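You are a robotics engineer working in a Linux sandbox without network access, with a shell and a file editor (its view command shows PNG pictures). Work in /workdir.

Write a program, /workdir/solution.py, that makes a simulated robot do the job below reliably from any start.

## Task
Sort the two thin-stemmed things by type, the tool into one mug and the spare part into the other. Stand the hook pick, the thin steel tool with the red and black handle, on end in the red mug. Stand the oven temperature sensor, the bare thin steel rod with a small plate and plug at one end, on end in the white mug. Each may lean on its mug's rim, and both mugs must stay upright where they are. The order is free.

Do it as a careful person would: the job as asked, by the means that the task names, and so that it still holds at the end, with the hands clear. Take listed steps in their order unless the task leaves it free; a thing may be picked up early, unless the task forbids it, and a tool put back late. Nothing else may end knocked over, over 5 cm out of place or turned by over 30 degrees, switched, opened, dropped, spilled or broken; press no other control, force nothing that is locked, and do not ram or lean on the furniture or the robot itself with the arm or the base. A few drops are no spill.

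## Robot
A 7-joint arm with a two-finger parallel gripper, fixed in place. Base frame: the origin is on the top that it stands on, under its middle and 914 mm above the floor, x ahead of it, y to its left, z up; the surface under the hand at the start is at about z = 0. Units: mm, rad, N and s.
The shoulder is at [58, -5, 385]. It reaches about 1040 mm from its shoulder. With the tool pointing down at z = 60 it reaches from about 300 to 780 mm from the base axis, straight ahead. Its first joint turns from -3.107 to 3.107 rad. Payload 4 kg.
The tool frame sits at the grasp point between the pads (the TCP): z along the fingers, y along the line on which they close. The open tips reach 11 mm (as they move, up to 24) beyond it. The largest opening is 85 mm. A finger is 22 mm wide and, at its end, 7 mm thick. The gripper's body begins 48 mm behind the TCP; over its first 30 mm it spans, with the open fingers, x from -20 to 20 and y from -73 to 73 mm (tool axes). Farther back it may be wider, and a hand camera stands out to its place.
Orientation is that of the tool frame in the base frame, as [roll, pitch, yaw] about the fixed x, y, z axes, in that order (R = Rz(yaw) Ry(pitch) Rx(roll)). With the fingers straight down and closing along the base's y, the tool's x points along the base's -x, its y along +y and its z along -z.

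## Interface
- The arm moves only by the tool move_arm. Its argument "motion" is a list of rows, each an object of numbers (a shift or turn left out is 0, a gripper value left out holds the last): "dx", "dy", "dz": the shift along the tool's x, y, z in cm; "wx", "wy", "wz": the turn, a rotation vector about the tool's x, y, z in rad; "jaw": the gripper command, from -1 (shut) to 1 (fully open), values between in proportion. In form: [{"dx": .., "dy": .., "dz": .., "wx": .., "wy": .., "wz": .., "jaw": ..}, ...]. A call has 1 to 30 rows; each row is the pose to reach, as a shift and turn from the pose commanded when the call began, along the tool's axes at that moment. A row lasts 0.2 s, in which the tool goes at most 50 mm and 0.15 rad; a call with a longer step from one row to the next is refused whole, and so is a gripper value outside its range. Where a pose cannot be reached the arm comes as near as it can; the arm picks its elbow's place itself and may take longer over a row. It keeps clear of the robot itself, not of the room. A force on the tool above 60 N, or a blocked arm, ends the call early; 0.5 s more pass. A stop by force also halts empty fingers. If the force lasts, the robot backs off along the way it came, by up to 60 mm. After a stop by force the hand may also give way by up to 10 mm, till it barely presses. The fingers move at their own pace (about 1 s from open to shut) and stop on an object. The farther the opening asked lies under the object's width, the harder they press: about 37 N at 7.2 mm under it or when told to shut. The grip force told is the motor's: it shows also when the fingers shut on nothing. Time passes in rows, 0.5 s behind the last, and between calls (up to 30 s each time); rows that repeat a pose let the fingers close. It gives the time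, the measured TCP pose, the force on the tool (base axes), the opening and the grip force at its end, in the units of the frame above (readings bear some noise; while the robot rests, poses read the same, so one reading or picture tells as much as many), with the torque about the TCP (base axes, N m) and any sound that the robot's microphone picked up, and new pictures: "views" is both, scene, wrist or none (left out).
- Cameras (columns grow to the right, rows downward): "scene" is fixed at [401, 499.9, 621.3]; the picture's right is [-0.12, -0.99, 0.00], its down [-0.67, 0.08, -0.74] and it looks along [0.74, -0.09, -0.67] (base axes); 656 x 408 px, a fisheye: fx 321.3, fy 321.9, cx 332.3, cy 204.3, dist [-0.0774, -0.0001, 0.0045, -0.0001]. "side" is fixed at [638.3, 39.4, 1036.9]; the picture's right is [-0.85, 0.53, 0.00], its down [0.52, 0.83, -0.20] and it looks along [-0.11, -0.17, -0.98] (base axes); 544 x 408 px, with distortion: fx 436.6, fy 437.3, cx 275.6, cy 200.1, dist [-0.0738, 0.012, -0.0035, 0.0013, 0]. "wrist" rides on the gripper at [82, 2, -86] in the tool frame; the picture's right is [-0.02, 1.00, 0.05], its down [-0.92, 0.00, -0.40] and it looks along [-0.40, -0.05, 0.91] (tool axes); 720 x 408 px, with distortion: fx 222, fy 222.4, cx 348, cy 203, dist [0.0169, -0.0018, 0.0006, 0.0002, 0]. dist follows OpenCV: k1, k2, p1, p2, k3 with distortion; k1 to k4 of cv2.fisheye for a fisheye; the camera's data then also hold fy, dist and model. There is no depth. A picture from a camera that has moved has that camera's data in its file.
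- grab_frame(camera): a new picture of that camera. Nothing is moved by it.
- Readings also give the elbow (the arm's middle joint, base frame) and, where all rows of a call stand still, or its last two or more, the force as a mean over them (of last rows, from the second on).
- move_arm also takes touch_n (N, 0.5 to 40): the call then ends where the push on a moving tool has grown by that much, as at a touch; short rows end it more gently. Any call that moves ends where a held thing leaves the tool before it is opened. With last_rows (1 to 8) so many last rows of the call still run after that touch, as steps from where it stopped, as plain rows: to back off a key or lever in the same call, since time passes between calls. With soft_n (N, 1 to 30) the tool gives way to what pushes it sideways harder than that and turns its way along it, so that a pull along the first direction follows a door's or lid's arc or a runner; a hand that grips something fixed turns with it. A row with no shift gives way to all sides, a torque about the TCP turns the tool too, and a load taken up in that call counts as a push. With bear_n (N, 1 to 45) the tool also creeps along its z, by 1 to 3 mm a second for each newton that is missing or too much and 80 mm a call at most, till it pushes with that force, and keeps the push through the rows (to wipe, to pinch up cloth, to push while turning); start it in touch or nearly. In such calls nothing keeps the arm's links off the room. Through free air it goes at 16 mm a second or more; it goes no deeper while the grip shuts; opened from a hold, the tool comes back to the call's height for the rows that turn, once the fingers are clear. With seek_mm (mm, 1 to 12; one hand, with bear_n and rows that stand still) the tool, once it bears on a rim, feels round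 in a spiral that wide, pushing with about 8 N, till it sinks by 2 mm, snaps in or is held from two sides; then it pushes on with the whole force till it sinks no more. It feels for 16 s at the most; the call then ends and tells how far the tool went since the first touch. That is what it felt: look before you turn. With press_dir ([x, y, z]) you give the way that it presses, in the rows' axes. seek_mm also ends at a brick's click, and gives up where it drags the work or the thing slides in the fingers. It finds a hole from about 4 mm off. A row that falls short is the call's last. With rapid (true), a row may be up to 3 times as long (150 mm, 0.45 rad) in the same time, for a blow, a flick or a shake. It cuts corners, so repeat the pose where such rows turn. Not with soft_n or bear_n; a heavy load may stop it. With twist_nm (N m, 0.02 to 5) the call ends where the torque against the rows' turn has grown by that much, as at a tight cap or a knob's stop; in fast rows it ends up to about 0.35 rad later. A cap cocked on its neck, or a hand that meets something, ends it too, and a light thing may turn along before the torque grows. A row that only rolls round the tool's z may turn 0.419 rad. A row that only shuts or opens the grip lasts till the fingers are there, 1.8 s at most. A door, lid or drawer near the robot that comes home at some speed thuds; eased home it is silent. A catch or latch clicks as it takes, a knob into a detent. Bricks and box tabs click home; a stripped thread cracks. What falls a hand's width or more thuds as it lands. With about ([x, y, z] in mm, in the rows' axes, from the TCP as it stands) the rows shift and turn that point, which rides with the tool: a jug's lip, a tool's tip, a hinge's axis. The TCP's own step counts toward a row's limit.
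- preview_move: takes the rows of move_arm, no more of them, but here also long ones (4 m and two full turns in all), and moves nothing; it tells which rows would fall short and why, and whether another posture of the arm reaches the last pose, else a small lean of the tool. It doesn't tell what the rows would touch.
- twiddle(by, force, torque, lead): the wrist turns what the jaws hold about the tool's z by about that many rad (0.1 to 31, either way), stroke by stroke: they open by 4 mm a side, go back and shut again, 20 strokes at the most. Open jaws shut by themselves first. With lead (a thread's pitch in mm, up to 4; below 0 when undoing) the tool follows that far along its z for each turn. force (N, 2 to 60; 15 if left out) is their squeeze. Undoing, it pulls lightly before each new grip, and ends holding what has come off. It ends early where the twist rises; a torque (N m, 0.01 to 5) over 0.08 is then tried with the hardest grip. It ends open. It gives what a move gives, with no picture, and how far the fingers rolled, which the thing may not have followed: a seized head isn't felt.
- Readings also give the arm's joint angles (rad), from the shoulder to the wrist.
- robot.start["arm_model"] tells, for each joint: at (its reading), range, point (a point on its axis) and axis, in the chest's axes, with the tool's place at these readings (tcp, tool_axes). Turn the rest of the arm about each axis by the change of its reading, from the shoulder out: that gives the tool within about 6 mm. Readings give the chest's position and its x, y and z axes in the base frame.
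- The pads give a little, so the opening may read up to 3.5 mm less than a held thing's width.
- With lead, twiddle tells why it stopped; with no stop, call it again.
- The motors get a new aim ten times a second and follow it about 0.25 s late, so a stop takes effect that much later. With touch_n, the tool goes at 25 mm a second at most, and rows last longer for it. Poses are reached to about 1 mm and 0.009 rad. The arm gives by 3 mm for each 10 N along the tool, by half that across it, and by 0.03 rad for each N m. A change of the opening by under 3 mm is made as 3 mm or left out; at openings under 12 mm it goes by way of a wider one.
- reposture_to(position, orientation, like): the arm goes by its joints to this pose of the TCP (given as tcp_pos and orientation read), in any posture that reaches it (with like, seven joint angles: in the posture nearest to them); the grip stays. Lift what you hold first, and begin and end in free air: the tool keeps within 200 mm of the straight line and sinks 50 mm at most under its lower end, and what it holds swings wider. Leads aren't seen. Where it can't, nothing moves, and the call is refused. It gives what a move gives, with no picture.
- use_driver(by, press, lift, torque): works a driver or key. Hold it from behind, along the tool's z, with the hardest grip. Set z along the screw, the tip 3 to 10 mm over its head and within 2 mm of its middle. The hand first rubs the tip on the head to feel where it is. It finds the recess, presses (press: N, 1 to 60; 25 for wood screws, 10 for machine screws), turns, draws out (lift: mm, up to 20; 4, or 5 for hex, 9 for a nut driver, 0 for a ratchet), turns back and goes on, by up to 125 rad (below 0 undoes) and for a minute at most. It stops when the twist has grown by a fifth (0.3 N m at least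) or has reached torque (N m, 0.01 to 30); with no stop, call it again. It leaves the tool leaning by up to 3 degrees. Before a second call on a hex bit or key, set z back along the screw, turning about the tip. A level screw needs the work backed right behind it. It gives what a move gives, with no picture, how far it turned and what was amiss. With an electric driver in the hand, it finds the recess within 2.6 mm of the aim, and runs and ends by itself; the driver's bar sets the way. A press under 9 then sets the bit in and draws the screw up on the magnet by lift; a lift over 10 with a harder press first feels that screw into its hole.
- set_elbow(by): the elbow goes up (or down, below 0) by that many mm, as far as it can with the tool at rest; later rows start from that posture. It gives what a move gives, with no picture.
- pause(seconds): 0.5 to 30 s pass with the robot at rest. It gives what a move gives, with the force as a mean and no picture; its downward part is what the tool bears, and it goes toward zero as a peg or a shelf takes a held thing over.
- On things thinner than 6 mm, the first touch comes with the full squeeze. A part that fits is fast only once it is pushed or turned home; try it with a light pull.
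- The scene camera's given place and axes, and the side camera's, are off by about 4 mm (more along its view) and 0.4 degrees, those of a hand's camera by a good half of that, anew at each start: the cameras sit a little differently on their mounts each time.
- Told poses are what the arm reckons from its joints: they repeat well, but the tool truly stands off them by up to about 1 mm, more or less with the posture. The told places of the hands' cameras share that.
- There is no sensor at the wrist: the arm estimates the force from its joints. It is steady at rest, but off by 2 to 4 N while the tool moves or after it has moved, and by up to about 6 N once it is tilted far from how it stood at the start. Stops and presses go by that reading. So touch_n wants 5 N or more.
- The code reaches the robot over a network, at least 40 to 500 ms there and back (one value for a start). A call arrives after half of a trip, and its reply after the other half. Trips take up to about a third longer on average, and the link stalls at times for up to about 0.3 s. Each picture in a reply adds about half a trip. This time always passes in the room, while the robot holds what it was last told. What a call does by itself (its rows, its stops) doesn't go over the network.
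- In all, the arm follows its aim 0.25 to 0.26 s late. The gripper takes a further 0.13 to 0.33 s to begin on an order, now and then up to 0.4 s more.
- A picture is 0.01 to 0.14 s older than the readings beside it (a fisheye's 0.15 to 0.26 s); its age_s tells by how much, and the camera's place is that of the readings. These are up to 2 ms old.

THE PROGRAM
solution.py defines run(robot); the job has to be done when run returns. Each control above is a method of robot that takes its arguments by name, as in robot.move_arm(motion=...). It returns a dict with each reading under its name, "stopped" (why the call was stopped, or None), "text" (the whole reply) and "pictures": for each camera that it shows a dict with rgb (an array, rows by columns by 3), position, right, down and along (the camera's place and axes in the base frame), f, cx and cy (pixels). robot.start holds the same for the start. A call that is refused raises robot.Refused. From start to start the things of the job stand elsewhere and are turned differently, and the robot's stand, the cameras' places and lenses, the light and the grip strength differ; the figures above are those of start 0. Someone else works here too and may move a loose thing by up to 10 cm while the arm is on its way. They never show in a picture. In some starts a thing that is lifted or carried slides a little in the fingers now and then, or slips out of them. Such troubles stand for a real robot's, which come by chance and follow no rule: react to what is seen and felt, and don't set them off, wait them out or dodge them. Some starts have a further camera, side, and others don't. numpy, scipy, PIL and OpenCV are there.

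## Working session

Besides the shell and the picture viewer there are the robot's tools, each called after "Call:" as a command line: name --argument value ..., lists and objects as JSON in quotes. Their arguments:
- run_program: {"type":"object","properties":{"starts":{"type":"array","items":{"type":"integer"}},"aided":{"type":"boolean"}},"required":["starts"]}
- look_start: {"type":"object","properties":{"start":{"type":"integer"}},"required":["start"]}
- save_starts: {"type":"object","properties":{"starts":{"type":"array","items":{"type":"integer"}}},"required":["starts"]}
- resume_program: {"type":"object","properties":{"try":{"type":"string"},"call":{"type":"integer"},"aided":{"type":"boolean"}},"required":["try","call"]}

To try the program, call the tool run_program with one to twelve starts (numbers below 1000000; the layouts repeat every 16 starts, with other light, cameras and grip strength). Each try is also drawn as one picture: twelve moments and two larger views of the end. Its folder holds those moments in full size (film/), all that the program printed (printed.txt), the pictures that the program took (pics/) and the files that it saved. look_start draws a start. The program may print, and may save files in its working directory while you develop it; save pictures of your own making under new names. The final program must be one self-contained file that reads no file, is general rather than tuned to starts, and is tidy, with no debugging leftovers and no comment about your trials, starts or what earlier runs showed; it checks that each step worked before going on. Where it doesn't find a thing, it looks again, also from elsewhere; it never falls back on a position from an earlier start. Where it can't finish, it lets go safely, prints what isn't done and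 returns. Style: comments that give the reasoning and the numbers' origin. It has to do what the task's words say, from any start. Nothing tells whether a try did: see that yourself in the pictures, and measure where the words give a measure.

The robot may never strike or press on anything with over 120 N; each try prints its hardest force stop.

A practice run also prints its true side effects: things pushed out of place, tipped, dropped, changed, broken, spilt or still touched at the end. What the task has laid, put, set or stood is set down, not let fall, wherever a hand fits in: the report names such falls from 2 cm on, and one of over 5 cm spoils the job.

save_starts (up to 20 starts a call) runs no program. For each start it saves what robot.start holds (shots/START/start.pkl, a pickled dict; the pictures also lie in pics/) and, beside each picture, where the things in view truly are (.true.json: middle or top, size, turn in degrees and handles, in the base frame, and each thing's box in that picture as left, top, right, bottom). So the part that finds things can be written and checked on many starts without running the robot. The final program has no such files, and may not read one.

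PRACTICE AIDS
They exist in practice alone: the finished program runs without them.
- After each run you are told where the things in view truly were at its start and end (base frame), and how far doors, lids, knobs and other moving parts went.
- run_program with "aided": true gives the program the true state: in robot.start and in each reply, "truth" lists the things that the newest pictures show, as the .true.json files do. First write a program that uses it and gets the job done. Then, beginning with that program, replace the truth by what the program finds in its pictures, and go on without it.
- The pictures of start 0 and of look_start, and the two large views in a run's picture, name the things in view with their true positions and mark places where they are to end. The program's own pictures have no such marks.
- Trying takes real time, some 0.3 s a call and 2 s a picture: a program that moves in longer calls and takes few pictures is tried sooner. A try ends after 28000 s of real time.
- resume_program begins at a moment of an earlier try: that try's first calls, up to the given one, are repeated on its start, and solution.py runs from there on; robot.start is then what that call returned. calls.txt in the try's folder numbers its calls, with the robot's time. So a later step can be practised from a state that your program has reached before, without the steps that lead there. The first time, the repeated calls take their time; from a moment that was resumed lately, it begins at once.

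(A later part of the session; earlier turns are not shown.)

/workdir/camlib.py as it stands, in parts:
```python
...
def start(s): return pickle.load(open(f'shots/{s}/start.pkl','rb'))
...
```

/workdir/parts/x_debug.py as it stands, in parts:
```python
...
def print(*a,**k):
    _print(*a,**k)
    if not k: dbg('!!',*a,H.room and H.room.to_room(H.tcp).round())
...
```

View /workdir/v/g.png

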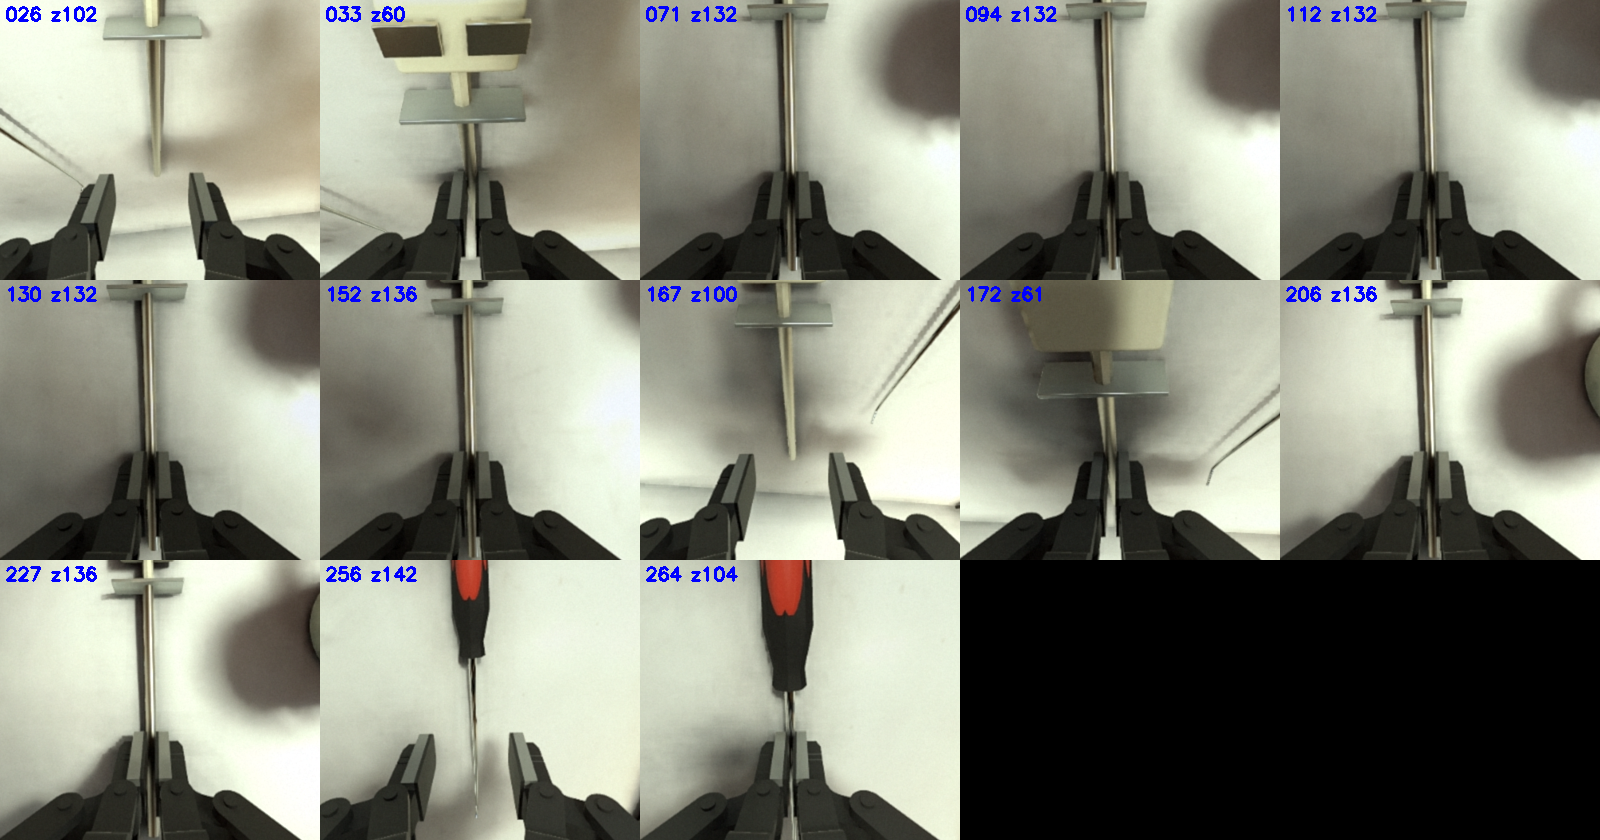

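```bash
cd /workdir && cat > t_z.py <<'E'
import glob,json,os,sys,pickle,numpy as np
from scipy.spatial.transform import Rotation
def poses(run):
    f=sorted(glob.glob(f'{run}/pics/*wrist.json'),key=lambda p:int(os.path.basename(p).split('_')[0]))
    f=[p for p in f if 'true' not in p]
    p0=json.load(open(f[0]))
    n=int(run.split('start')[1]);st=pickle.load(open(f'shots/{n%16}/start.pkl','rb'))
    T=Rotation.from_euler('xyz',st['orientation']).as_matrix();eye=(np.array(p0['position'])-st['tcp_pos'])@T;ax=np.array([p0[k] for k in('right','down','along')])@T
    for p in f[1:]:
        pic=json.load(open(p))
        tool=Rotation.from_matrix(np.array([pic[k] for k in('right','down','along')]).T@ax).as_matrix()
        yield os.path.basename(p)[:3],np.array(pic['position'])-tool@eye,tool,eye
for run in sys.argv[1:]:
    print(run)
    for k,tcp,tool,eye in poses(run):
        c=np.array([(x,y,24) for x in(-11,11) for y in(-9.5,9.5)])@tool.T+tcp
        if c[:,2].min()<25: print('  ',k,'corner z %.1f'%c[:,2].min(),'pitch %.0f roll %.0f'%(np.degrees(np.arcsin(tool[2,0])),np.degrees(np.arcsin(tool[2,1]))),tcp.round(),eye.round())
E
python t_z.py runs/048_start48000{0,1,4,6} runs/044_start640006 runs/042_start320022; cat parts/x_debug.py
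```

```text
runs/048_start480000
   033 corner z -10.8 pitch 15 roll -16 [ 960. -187.   17.] [ 116.   97. -116.]
   056 corner z -3.0 pitch 23 roll 0 [ 880. -117.   23.] [ 116.   97. -116.]
   062 corner z -42.5 pitch 23 roll 0 [ 881. -116.  -16.] [ 116.   97. -116.]
   110 corner z -10.6 pitch 0 roll -12 [ 567. -286.   15.] [ 116.   97. -116.]
runs/048_start480001
   040 corner z -3.7 pitch 16 roll 4 [ 777. -207.   23.] [ 75.  -3. -82.]
   065 corner z -3.3 pitch 1 roll 4 [ 774. -197.   21.] [ 75.  -3. -82.]
   089 corner z -3.5 pitch 1 roll 4 [ 778. -203.   21.] [ 75.  -3. -82.]
   116 corner z -3.4 pitch 23 roll 0 [ 686. -201.   23.] [ 75.  -3. -82.]
   131 corner z -3.6 pitch 23 roll 0 [ 682. -202.   23.] [ 75.  -3. -82.]
   143 corner z -3.6 pitch 23 roll 0 [ 676. -197.   23.] [ 75.  -3. -82.]
   188 corner z -3.4 pitch 0 roll -16 [ 603. -248.   22.] [ 75.  -3. -82.]
   209 corner z -3.4 pitch 14 roll -16 [ 571. -245.   24.] [ 75.  -3. -82.]
runs/048_start480004
   026 corner z -72.1 pitch 31 roll -0 [ 279. -424.  -46.] [ 160. -203. -155.]
   033 corner z -108.8 pitch 31 roll -0 [ 278. -426.  -83.] [ 160. -203. -155.]
   039 corner z -21.3 pitch 15 roll -25 [ 511. -480.    6.] [ 160. -203. -155.]
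   043 corner z -68.6 pitch 31 roll -0 [ 297. -411.  -42.] [ 160. -203. -155.]
   049 corner z -108.5 pitch 31 roll -0 [ 299. -412.  -82.] [ 160. -203. -155.]
   054 corner z -27.9 pitch 22 roll -21 [ 418. -428.    0.] [ 160. -203. -155.]
   080 corner z -68.3 pitch 31 roll 0 [ 269. -382.  -42.] [ 160. -203. -155.]
   087 corner z -108.2 pitch 31 roll 0 [ 267. -386.  -82.] [ 160. -203. -155.]
   092 corner z -19.2 pitch 19 roll -27 [ 472. -452.    9.] [ 160. -203. -155.]
   095 corner z -68.6 pitch 31 roll -0 [ 278. -382.  -42.] [ 160. -203. -155.]
   102 corner z -108.6 pitch 31 roll 0 [ 281. -381.  -82.] [ 160. -203. -155.]
   136 corner z -111.8 pitch 7 roll -20 [ 376. -689.  -85.] [ 160. -203. -155.]
   144 corner z -150.8 pitch 7 roll -20 [ 364. -679. -124.] [ 160. -203. -155.]
   150 corner z -23.7 pitch 6 roll -35 [ 537. -488.    2.] [ 160. -203. -155.]
   152 corner z 1.1 pitch -2 roll -35 [ 491. -515.   26.] [ 160. -203. -155.]
   160 corner z -112.3 pitch 8 roll -20 [ 348. -697.  -85.] [ 160. -203. -155.]
   168 corner z -150.4 pitch 8 roll -20 [ 339. -683. -123.] [ 160. -203. -155.]
   183 corner z -6.1 pitch 34 roll -9 [ 270. -289.   21.] [ 160. -203. -155.]
   192 corner z -82.2 pitch 30 roll -4 [ 137. -616.  -55.] [ 160. -203. -155.]
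   199 corner z -121.9 pitch 30 roll -4 [ 138. -611.  -95.] [ 160. -203. -155.]
runs/048_start480006
   017 corner z 5.8 pitch 21 roll 24 [ 563. -151.   34.] [ 184.  114. -146.]
   033 corner z -4.9 pitch -29 roll -0 [ 550. -368.   21.] [ 184.  114. -146.]
   058 corner z 13.8 pitch 21 roll 4 [497. -69.  41.] [ 184.  114. -146.]
   065 corner z -61.4 pitch 23 roll 0 [ 554. -359.  -35.] [ 184.  114. -146.]
   071 corner z -100.6 pitch 23 roll 0 [ 557. -360.  -74.] [ 184.  114. -146.]
   081 corner z 23.4 pitch 19 roll 9 [ 596. -183.   51.] [ 184.  114. -146.]
   088 corner z -60.9 pitch 23 roll -0 [ 555. -360.  -35.] [ 184.  114. -146.]
   094 corner z -100.7 pitch 23 roll -0 [ 557. -362.  -74.] [ 184.  114. -146.]
   107 corner z -61.0 pitch 23 roll 0 [ 559. -364.  -35.] [ 184.  114. -146.]
   112 corner z -100.6 pitch 23 roll 0 [ 559. -365.  -74.] [ 184.  114. -146.]
   118 corner z 7.6 pitch 25 roll -1 [ 555. -138.   34.] [ 184.  114. -146.]
   124 corner z -61.3 pitch 23 roll 0 [ 559. -367.  -35.] [ 184.  114. -146.]
   130 corner z -100.8 pitch 23 roll 0 [ 562. -370.  -74.] [ 184.  114. -146.]
   146 corner z -70.4 pitch 31 roll -0 [ 576. -400.  -44.] [ 184.  114. -146.]
   152 corner z -109.7 pitch 31 roll -0 [ 576. -403.  -83.] [ 184.  114. -146.]
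   172 corner z -4.2 pitch -29 roll -0 [ 464. -500.   22.] [ 184.  114. -146.]
   201 corner z -70.4 pitch 31 roll 0 [ 449. -368.  -44.] [ 184.  114. -146.]
   206 corner z -110.2 pitch 31 roll 0 [ 452. -367.  -84.] [ 184.  114. -146.]
   221 corner z -70.0 pitch 31 roll -0 [ 461. -375.  -44.] [ 184.  114. -146.]
   227 corner z -109.8 pitch 31 roll 0 [ 456. -379.  -84.] [ 184.  114. -146.]
   256 corner z -59.6 pitch -0 roll 20 [ 498. -371.  -34.] [ 184.  114. -146.]
   264 corner z -97.5 pitch -0 roll 20 [ 516. -370.  -72.] [ 184.  114. -146.]
runs/044_start640006
   037 corner z -8.9 pitch -14 roll -0 [ 797. -388.   17.] [ 131. -128. -101.]
   067 corner z -4.5 pitch 23 roll -0 [ 481. -103.   22.] [ 131. -128. -101.]
   073 corner z -43.3 pitch 23 roll -0 [ 476. -100.  -17.] [ 131. -128. -101.]
   113 corner z -19.9 pitch 0 roll -16 [ 738. -327.    6.] [ 131. -128. -101.]
   121 corner z -58.5 pitch 0 roll -16 [ 727. -328.  -33.] [ 131. -128. -101.]
runs/042_start320022
   033 corner z -8.0 pitch -14 roll 0 [ 795. -392.   18.] [ 132. -127. -103.]
   064 corner z -3.6 pitch 23 roll -0 [481. -99.  23.] [ 132. -127. -103.]
   070 corner z -43.1 pitch 23 roll 0 [ 483. -103.  -17.] [ 132. -127. -103.]
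   108 corner z -27.3 pitch 8 roll -16 [ 741. -327.   -0.] [ 132. -127. -103.]
   116 corner z -65.8 pitch 8 roll -16 [ 723. -329.  -39.] [ 132. -127. -103.]


import pickle,time,sys
LOG=[];DBG=open('debug.txt','w');T0=time.time();TR={}
np.set_printoptions(precision=1,suppress=True,linewidth=200)
def dbg(*a): print(*a,file=DBG,flush=True)
def _tag():
    f=sys._getframe(2);n=[]
    while f:
        if f.f_code.co_name in('survey','locate','take','lay_down','see_mug','stand','stands','find_room','draw_out'): n.append(f.f_code.co_name)
        f=f.f_back
    return '.'.join(n[::-1])
def _wrap(owner,name,after):
    f=owner[name] if isinstance(owner,dict) else getattr(owner,name)
    def g(*a,**k):
        t=time.process_time();r=f(*a,**k);after(r,time.process_time()-t,*a);return r
    if isinstance(owner,dict): owner[name]=g
    else: setattr(owner,name,g)
def _true(name): return [(t['centre'],t['yaw'],t['tilt']) for t in H.reading.get('truth',[]) if t['name']==name]
def _look(v,t,hand):
    r=dict(hand.reading);r['pictures']={'wrist':{k:x for k,x in r['pictures']['wrist'].items() if k!='rgb'}};room=hand.room
    state=room and dict(yaw=room.yaw,origin=room.origin,end=room.end,filled=None if room.filled is None else (np.packbits(room.filled),room.filled.shape),mugs={c:(m.top.copy(),m.handle) for c,m in room.mugs.items()},things={t.name:(p.foot,p.axis) for t,p in room.things.items()})
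    LOG.append((_tag(),J.to_do and J.to_do[0].name,r,hand.load and (hand.load[1].foot,hand.load[1].axis),state))
    dbg(f'[{len(LOG)-1}]',_tag(),r['time_s'],f'real {time.time()-T0:.0f}','eye',room.to_room(v.eye).round() if room else '','w',r['width'])
    for t in r.get('truth',[]):
        if 'size' not in t: continue
        old=TR.setdefault(t['name'],[]);d=[np.linalg.norm(np.subtract(o,t['centre'])) for o in old]
        if min(d,default=99)>30 and len(old)<(2 if t['name'] in('mug','range knob','knob bezel') else 1): old.append(t['centre'])
        elif min(d)>3:
            if t['name'] not in(PICK.name,SENSOR.name): dbg('  MOVED',t['name'],old[np.argmin(d)],t['centre'])
            old[np.argmin(d)]=t['centre']
def _init(r,t,job,robot):
    global J,H;J,H=job,job.hand
def _pose(th,p): return f'{p.at(th.length/2).round()} {(np.degrees(p.yaw)+180*(th is SENSOR)+180)%360-180:.0f}'
def _held(r,t,b,v,th,h):
    p=r[1];dbg(f'  held {r[0]:.2f} d',p.foot-h.foot,(v.tcp+v.tool@p.at(th.length/2)).round(),_true(th.name))
def _go(r,t,hand,q,c):
    if t>4: dbg(f'  go took {t:.0f}s')
    f=sys._getframe(2);l=f.f_locals
    if f.f_code.co_name=='take': g=l['grips'][r];dbg(f'  GRIP {g.thing.name} {g.along} p{np.degrees(g.pitch):.0f} r{np.degrees(g.roll):.0f} b{g.bite:.1f}',len(c),round(c[r]))
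    if f.f_code.co_name=='draw_out': dbg('  DRAW',np.degrees(l['presses'][r].roll),len(c),round(c[r]))
    if f.f_code.co_name=='stand': dbg('  STAND',np.degrees(l['ways'][r]-(hand.room.yaw,0)).round(),len(c),round(c[r]))
    if f.f_code.co_name=='lay_down': dbg('  LAY',hand.room.to_room(l['thing'].lying(*l['spots'][r],0).at([0,175]))[:,:2].round().tolist(),len(c),round(c[r]))
def _arr(r,t,hand,reading,*a):
    s=reading['stopped']
    if s and 'as much as was ask' not in s: dbg('  STOP',s[:150],reading['ft_force'])
    for l in reading['text'].split('\n'):
        if 'sound' in l or 'heard' in l: dbg('  SOUND',l[:100])
G=globals()
_wrap(Job,'__init__',_init);_wrap(Hand,'look',_look);_wrap(Hand,'go',_go);_wrap(Hand,'_arrived',_arr)
_wrap(Hand,'route',lambda r,t,*a:r is None and dbg('  no route',a[2]))
_wrap(Hand,'lower',lambda r,t,h,*a:dbg(f'  depth {r:.1f}',h.reading['ft_force']))
_wrap(G,'fit_lying',lambda r,t,v,th,room,near=None:dbg(f'  fit {th.name[:4]} {r[0]:.2f}',_pose(th,r[1]),_true(th.name) if near else ''))
_wrap(G,'fit_held',_held)
_wrap(G,'find_rims',lambda r,t,*a:dbg('  rims',np.round(r).tolist(),[(np.array(c[:2])-19*heading(np.radians(y))[:2]).round().tolist() for c,y,_ in _true('mug')]))
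_wrap(G,'stem_votes',lambda r,t,v,th,top:dbg(f'  stem {r.max():.2f} {r.argmax()+8}',_true(th.name)))
_wrap(Room,'raise_by',lambda r,t,room,d:dbg(f'  height {room.height:.1f} end {room.end:.0f}',[t['foot_top_z'][0] for t in H.reading.get('truth',[]) if t['name']=='mug']))
_print=print
def print(*a,**k):
    _print(*a,**k)
    if not k: dbg('!!',*a,H.room and H.room.to_room(H.tcp).round())
_run=run
def run(robot):
    try: _run(robot)
    finally: pickle.dump(LOG,open('log.pkl','wb'))
```

```bash
cd /workdir && cat > solution.py <<'E'
import numpy as np
from scipy.spatial.transform import Rotation
def tell(r):
    tool=Rotation.from_euler('xyz',r['orientation']).as_matrix();tcp=np.array(r['tcp_pos'])
    c=np.array([(x,y,24) for x in(-11,11) for y in(-9.5,9.5)])@tool.T+tcp
    print(r['time_s'],tcp,'corner %.1f'%c[:,2].min(),'w',r['width'],'grip',r['grasp_force'],r['ft_force'],r['stopped'])
    for t in r.get('truth',[]):
        if 'sensor' in t['name'] or t['name']=='mug': print('   ',t['name'],t['centre'],t.get('tilt'),t.get('foot_top_z'),t.get('size'))
def run(robot):
    tell(robot.start)
    tell(robot.move_arm(motion=[{'dx':0}],views='wrist'))
    tool=Rotation.from_euler('xyz',robot.start['orientation']).as_matrix()
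    up=np.array([0,0,1.0])@tool
    for k in range(5):
        tell(robot.move_arm(motion=[dict(zip(('dx','dy','dz'),up.tolist()))],views='wrist'))
E
```

```text
(no output)
```

Call:
resume_program --try "048_start480006" --call 54 --aided true

```text
start 480006: the program ran to its end; ended at 166 s after 6 calls; force stops 0; side effects: none; picture: runs/049_start480006/film.png
truly, at the start (base frame, mm): hook pick middle [607.0, -252.0, 9.0], turned -93.0 degrees; mug middle [449.0, 52.0, 46.0], turned 118.0 degrees; oven temperature sensor middle [699.0, -297.0, 4.0], turned 67.0 degrees; mug middle [390.0, -101.0, 46.0], turned 159.0 degrees; driver chuck middle [542.0, -40.0, 197.0], turned to -0.0 degrees (shut 0.0, open 360.0); direction switch middle [607.0, 14.0, 173.0], slid to -4.0 (shut -4.0, open 4.0); driver trigger middle [593.0, -1.0, 154.0], slid to -0.0 (shut 0.0, open 7.0); impact driver middle [609.0, 11.0, 139.0], turned -143.0 degrees; battery pack middle [612.0, 14.0, 19.0], turned -143.0 degrees; battery pack release button middle [657.0, 47.0, 26.0], turned to -0.0 degrees (shut 0.0, open 14.0)
truly, at the end (base frame, mm): hook pick middle [607.0, -252.0, 9.0], turned -93.0 degrees; mug middle [449.0, 52.0, 46.0], turned 118.0 degrees; oven temperature sensor middle [436.0, -253.0, 4.0], turned -180.0 degrees; mug middle [390.0, -101.0, 46.0], turned 159.0 degrees; range knob middle [676.0, -118.0, 13.0], turned -132.0 degrees; driver chuck middle [542.0, -40.0, 197.0], turned to -0.0 degrees (shut 0.0, open 360.0); pan drawer middle [601.0, -150.0, -165.0], slid to 0.0 (shut 0.0, open 400.0); driver trigger middle [593.0, -1.0, 154.0], slid to -0.0 (shut 0.0, open 7.0); battery pack middle [612.0, 14.0, 19.0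], turned -143.0 degrees; impact driver middle [609.0, 11.0, 139.0], turned -143.0 degrees; range knob middle [734.0, -76.0, 13.0], turned 134.0 degrees; knob bezel middle [693.0, -21.0, 3.0], turned -134.0 degrees; frother stand middle [223.0, -467.0, 76.0], turned 179.0 degrees; battery pack release button middle [657.0, 47.0, 26.0], turned to -0.0 degrees (shut 0.0, open 14.0); milk frother middle [223.0, -467.0, 167.0], turned 179.0 degrees; pliers middle [794.0, -56.0, 5.0], turned 140.0 degrees
truly, parts that move: driver chuck turns from 0 (shut) to 360 (open) degrees: -0 at the start, -0 to -0 on the way, -0 at the end; direction switch slides from -4 (shut) to 4 (open) mm: -4 at the start, -4 to -4 on the way, -4 at the end; driver trigger slides from 0 (shut) to 7 (open) mm: -0 at the start, -0 to -0 on the way, -0 at the end; battery pack release button turns from 0 (shut) to 14 (open) degrees: -0 at the start, -0 to -0 on the way, -0 at the end; microwave start key slides from 0 (shut) to 2 (open) mm: -0 at the start, -0 to -0 on the way, -0 at the end; microwave nine key slides from 0 (shut) to 2 (open) mm: -0 at the start, -0 to -0 on the way, -0 at the end; microwave six key slides from 0 (shut) to 2 (open) mm: -0 at the start, -0 to -0 on the way, -0 at the end; microwave zero key slides from 0 (shut) to 2 (open) mm: -0 at the start, -0 to -0 on the way, -0 at the end
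159.6 [ 483.6 -252.    24.9] corner -1.5 w 5.6 grip 38.5 [1.0, -1.2, 0.9] None
    mug [449.0, 52.0, 46.0] 0 [-1.0, 94.0] [116.0, 78.0, 95.0]
    oven temperature sensor [435.0, -252.0, 4.0] 1 [-4.0, 13.0] [175.0, 40.0, 14.0]
    mug [390.0, -101.0, 46.0] 0 [-1.0, 94.0] [116.0, 78.0, 95.0]
160.7 [ 483.6 -252.    24.9] corner -1.5 w 5.6 grip 38.5 [0.8, -1.2, 0.8] None
    mug [449.0, 52.0, 46.0] 0 [-1.0, 94.0] [116.0, 78.0, 95.0]
    oven temperature sensor [435.0, -252.0, 4.0] 1 [-4.0, 13.0] [175.0, 40.0, 14.0]
    mug [390.0, -101.0, 46.0] 0 [-1.0, 94.0] [116.0, 78.0, 95.0]
161.8 [ 483.4 -252.1   34.2] corner 7.8 w 5.6 grip 38.0 [2.0, -1.7, -2.2] None
    mug [449.0, 52.0, 46.0] 0 [-1.0, 94.0] [116.0, 78.0, 95.0]
    oven temperature sensor [435.0, -252.0, 14.0] 1 [5.0, 23.0] [175.0, 40.0, 14.0]
    mug [390.0, -101.0, 46.0] 0 [-1.0, 94.0] [116.0, 78.0, 95.0]
162.8 [ 483.3 -252.5   44.4] corner 18.0 w 0.0 grip 4.7 [0.6, -2.6, -0.7] None
    mug [449.0, 52.0, 46.0] 0 [-1.0, 94.0] [116.0, 78.0, 95.0]
    oven temperature sensor [436.0, -253.0, 4.0] 1 [-4.0, 13.0] [175.0, 40.0, 14.0]
    mug [390.0, -101.0, 46.0] 0 [-1.0, 94.0] [116.0, 78.0, 95.0]
163.7 [ 483.4 -252.4   48.6] corner 22.2 w 0.0 grip 31.6 [0.5, -1.2, -1.2] stopped in row 1: the held thing left the tool; the commanded pose is now the measured one
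    mug [449.0, 52.0, 46.0] 0 [-1.0, 94.0] [116.0, 78.0, 95.0]
    oven temperature sensor [436.0, -253.0, 4.0] 1 [-4.0, 13.0] [175.0, 40.0, 14.0]
    mug [390.0, -101.0, 46.0] 0 [-1.0, 94.0] [116.0, 78.0, 95.0]
164.7 [ 483.9 -252.4   58.4] corner 32.0 w 0.0 grip 31.7 [3.4, -1.2, -1.0] None
    mug [449.0, 52.0, 46.0] 0 [-1.0, 94.0] [116.0, 78.0, 95.0]
    oven temperature sensor [436.0, -253.0, 4.0] 1 [-4.0, 13.0] [175.0, 40.0, 14.0]
    mug [390.0, -101.0, 46.0] 0 [-1.0, 94.0] [116.0, 78.0, 95.0]
165.8 [ 483.9 -251.9   68.6] corner 42.2 w 0.0 grip 31.9 [1.4, -0.9, -0.6] None
    mug [449.0, 52.0, 46.0] 0 [-1.0, 94.0] [116.0, 78.0, 95.0]
    oven temperature sensor [436.0, -253.0, 4.0] 1 [-4.0, 13.0] [175.0, 40.0, 14.0]
    mug [390.0, -101.0, 46.0] 0 [-1.0, 94.0] [116.0, 78.0, 95.0]
```

```bash
cd /workdir && cp good_v5.py solution.py && ls runs | tail -2
```

```text
048_start480007
049_start480006
```

```bash
cd /workdir && cmp solution.py good_v5.py; python - <<'E'
import glob,json,os,cv2,numpy as np
f=sorted(glob.glob('runs/048_start480003/pics/*wrist.png'),key=lambda p:int(os.path.basename(p).split('_')[0]))[1:]
ims=[]
for k,p in enumerate(f[:16]):
    im=cv2.resize(cv2.imread(p),None,fx=.6,fy=.6,interpolation=cv2.INTER_AREA);cv2.putText(im,str(k),(5,20),0,0.7,(255,0,0),2);ims.append(im)
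cv2.imwrite('v/g.png',np.vstack([np.hstack(ims[i:i+4]) for i in range(0,len(ims),4)]))
E
cat dev.py | head -60
```

```text
import pickle,glob,os,sys,cv2,numpy as np,time
def load_parts(names):
    g=sys._getframe(1).f_globals
    for n in names:
        exec(compile(open(f'parts/{n}.py').read(),f'parts/{n}.py','exec'),g)
def log(run):
    L=pickle.load(open(f'runs/{run}/log.pkl','rb'))
    f=sorted(glob.glob(f'runs/{run}/pics/*wrist.png'),key=lambda p:int(os.path.basename(p).split('_')[0]))[1:]
    out=[]
    for (tag,name,r,hold,*rest),p in zip(L,f):
        r['pictures']['wrist']['rgb']=cv2.imread(p)[...,::-1].copy();r['file']=p
        out.append((tag,name,r,hold,*rest))
    return out
def show(ims,cols=2,name='v/a.png',scale=1.0):
    ims=[np.asarray(i) for i in ims]
    ims=[(np.clip(i,0,1.25)*200).astype(np.uint8) if i.dtype!=np.uint8 else i for i in ims]
    ims=[np.dstack([i]*3) if i.ndim==2 else i for i in ims]
    h=max(i.shape[0] for i in ims)+2;w=max(i.shape[1] for i in ims)+2
    ims=[cv2.copyMakeBorder(i,0,h-i.shape[0],0,w-i.shape[1],0) for i in ims]
    while len(ims)%cols: ims.append(ims[0]*0)
    im=np.vstack([np.hstack(ims[i:i+cols]) for i in range(0,len(ims),cols)])
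    if scale!=1: im=cv2.resize(im,None,fx=scale,fy=scale,interpolation=cv2.INTER_AREA if scale<1 else cv2.INTER_NEAREST)
    cv2.imwrite(name,im[...,::-1])
class FakeRobot:
    class Refused(Exception): pass
    def __init__(s,n): s.start=pickle.load(open(f'shots/{n}/start.pkl','rb'))
def truth_upto(L,k):
    T={}
    for e in L[:k+1]:
        for t in e[2].get('truth',[]):
            if 'size' not in t: continue
            key=t['name']
            if key in('mug','range knob','knob bezel'):
                old=[k for k in T if k[0]==key];d=[np.linalg.norm(np.subtract(T[k]['centre'],t['centre'])) for k in old]
                key=(key,len(old)) if len(old)<2 and min(d,default=99)>30 else old[int(np.argmin(d))]
            T[key]=t
    return T
RUNS=['006_start0','006_start6','006_start12']+[f'007_start{n}' for n in [1,2,3,4,5,7,8,9,10,11,13,14]]
def z0_of(L): return [t for e in L for t in e[2]['truth'] if t['name']=='mug'][0]['foot_top_z'][0]
def draw(v,pts,im=None,col=(0,255,0),r=2):
    if im is None: im=(np.clip(v.rgb,0,1.25)*200).astype(np.uint8).copy()
    for p in v.project(np.asarray(pts,float)).reshape(-1,2): cv2.circle(im,(int(round(p[0])),int(round(p[1]))),r,col,-1)
    return im
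def surveys(L):
    out=[];cur=[]
    for k,e in enumerate(L):
        if e[0]=='survey': cur.append(e[2])
        elif cur: out.append(cur);cur=[]
    return out
ALL=['a_head','b_view','c_things','d_find','e_arm','f_motion','g_plan','h_job']
def restore(run,k,L=None):
    """a Hand with the room as it was at look k of that run"""
    g=sys._getframe(1).f_globals;L=L or log(run);tag,name,r,hold,s=L[k]
    n=int(run.split('start')[1]);hand=g['Hand'](FakeRobot(n if os.path.exists(f'shots/{n}') else n%16))
    hand.reading=r;hand.tcp,hand.tool=g['tool_pose'](r);room=hand.room=g['Room'](s['yaw'],0);room.origin=s['origin'];room.end=s['end']
    TH={t.name:t for t in(g['PICK'],g['SENSOR'])}
    if s['filled']: b,sh=s['filled'];room.fill((np.unpackbits(b)[:np.prod(sh)].reshape(sh)>0)[:len(room.cells())])
    room.mugs={c:g['Mug'](*m) for c,m in s['mugs'].items()};room.things={TH[n]:g['Pose'](*p) for n,p in s['things'].items()}
    if hold: hand.load=TH[name],g['Pose'](*hold)
    return hand
```

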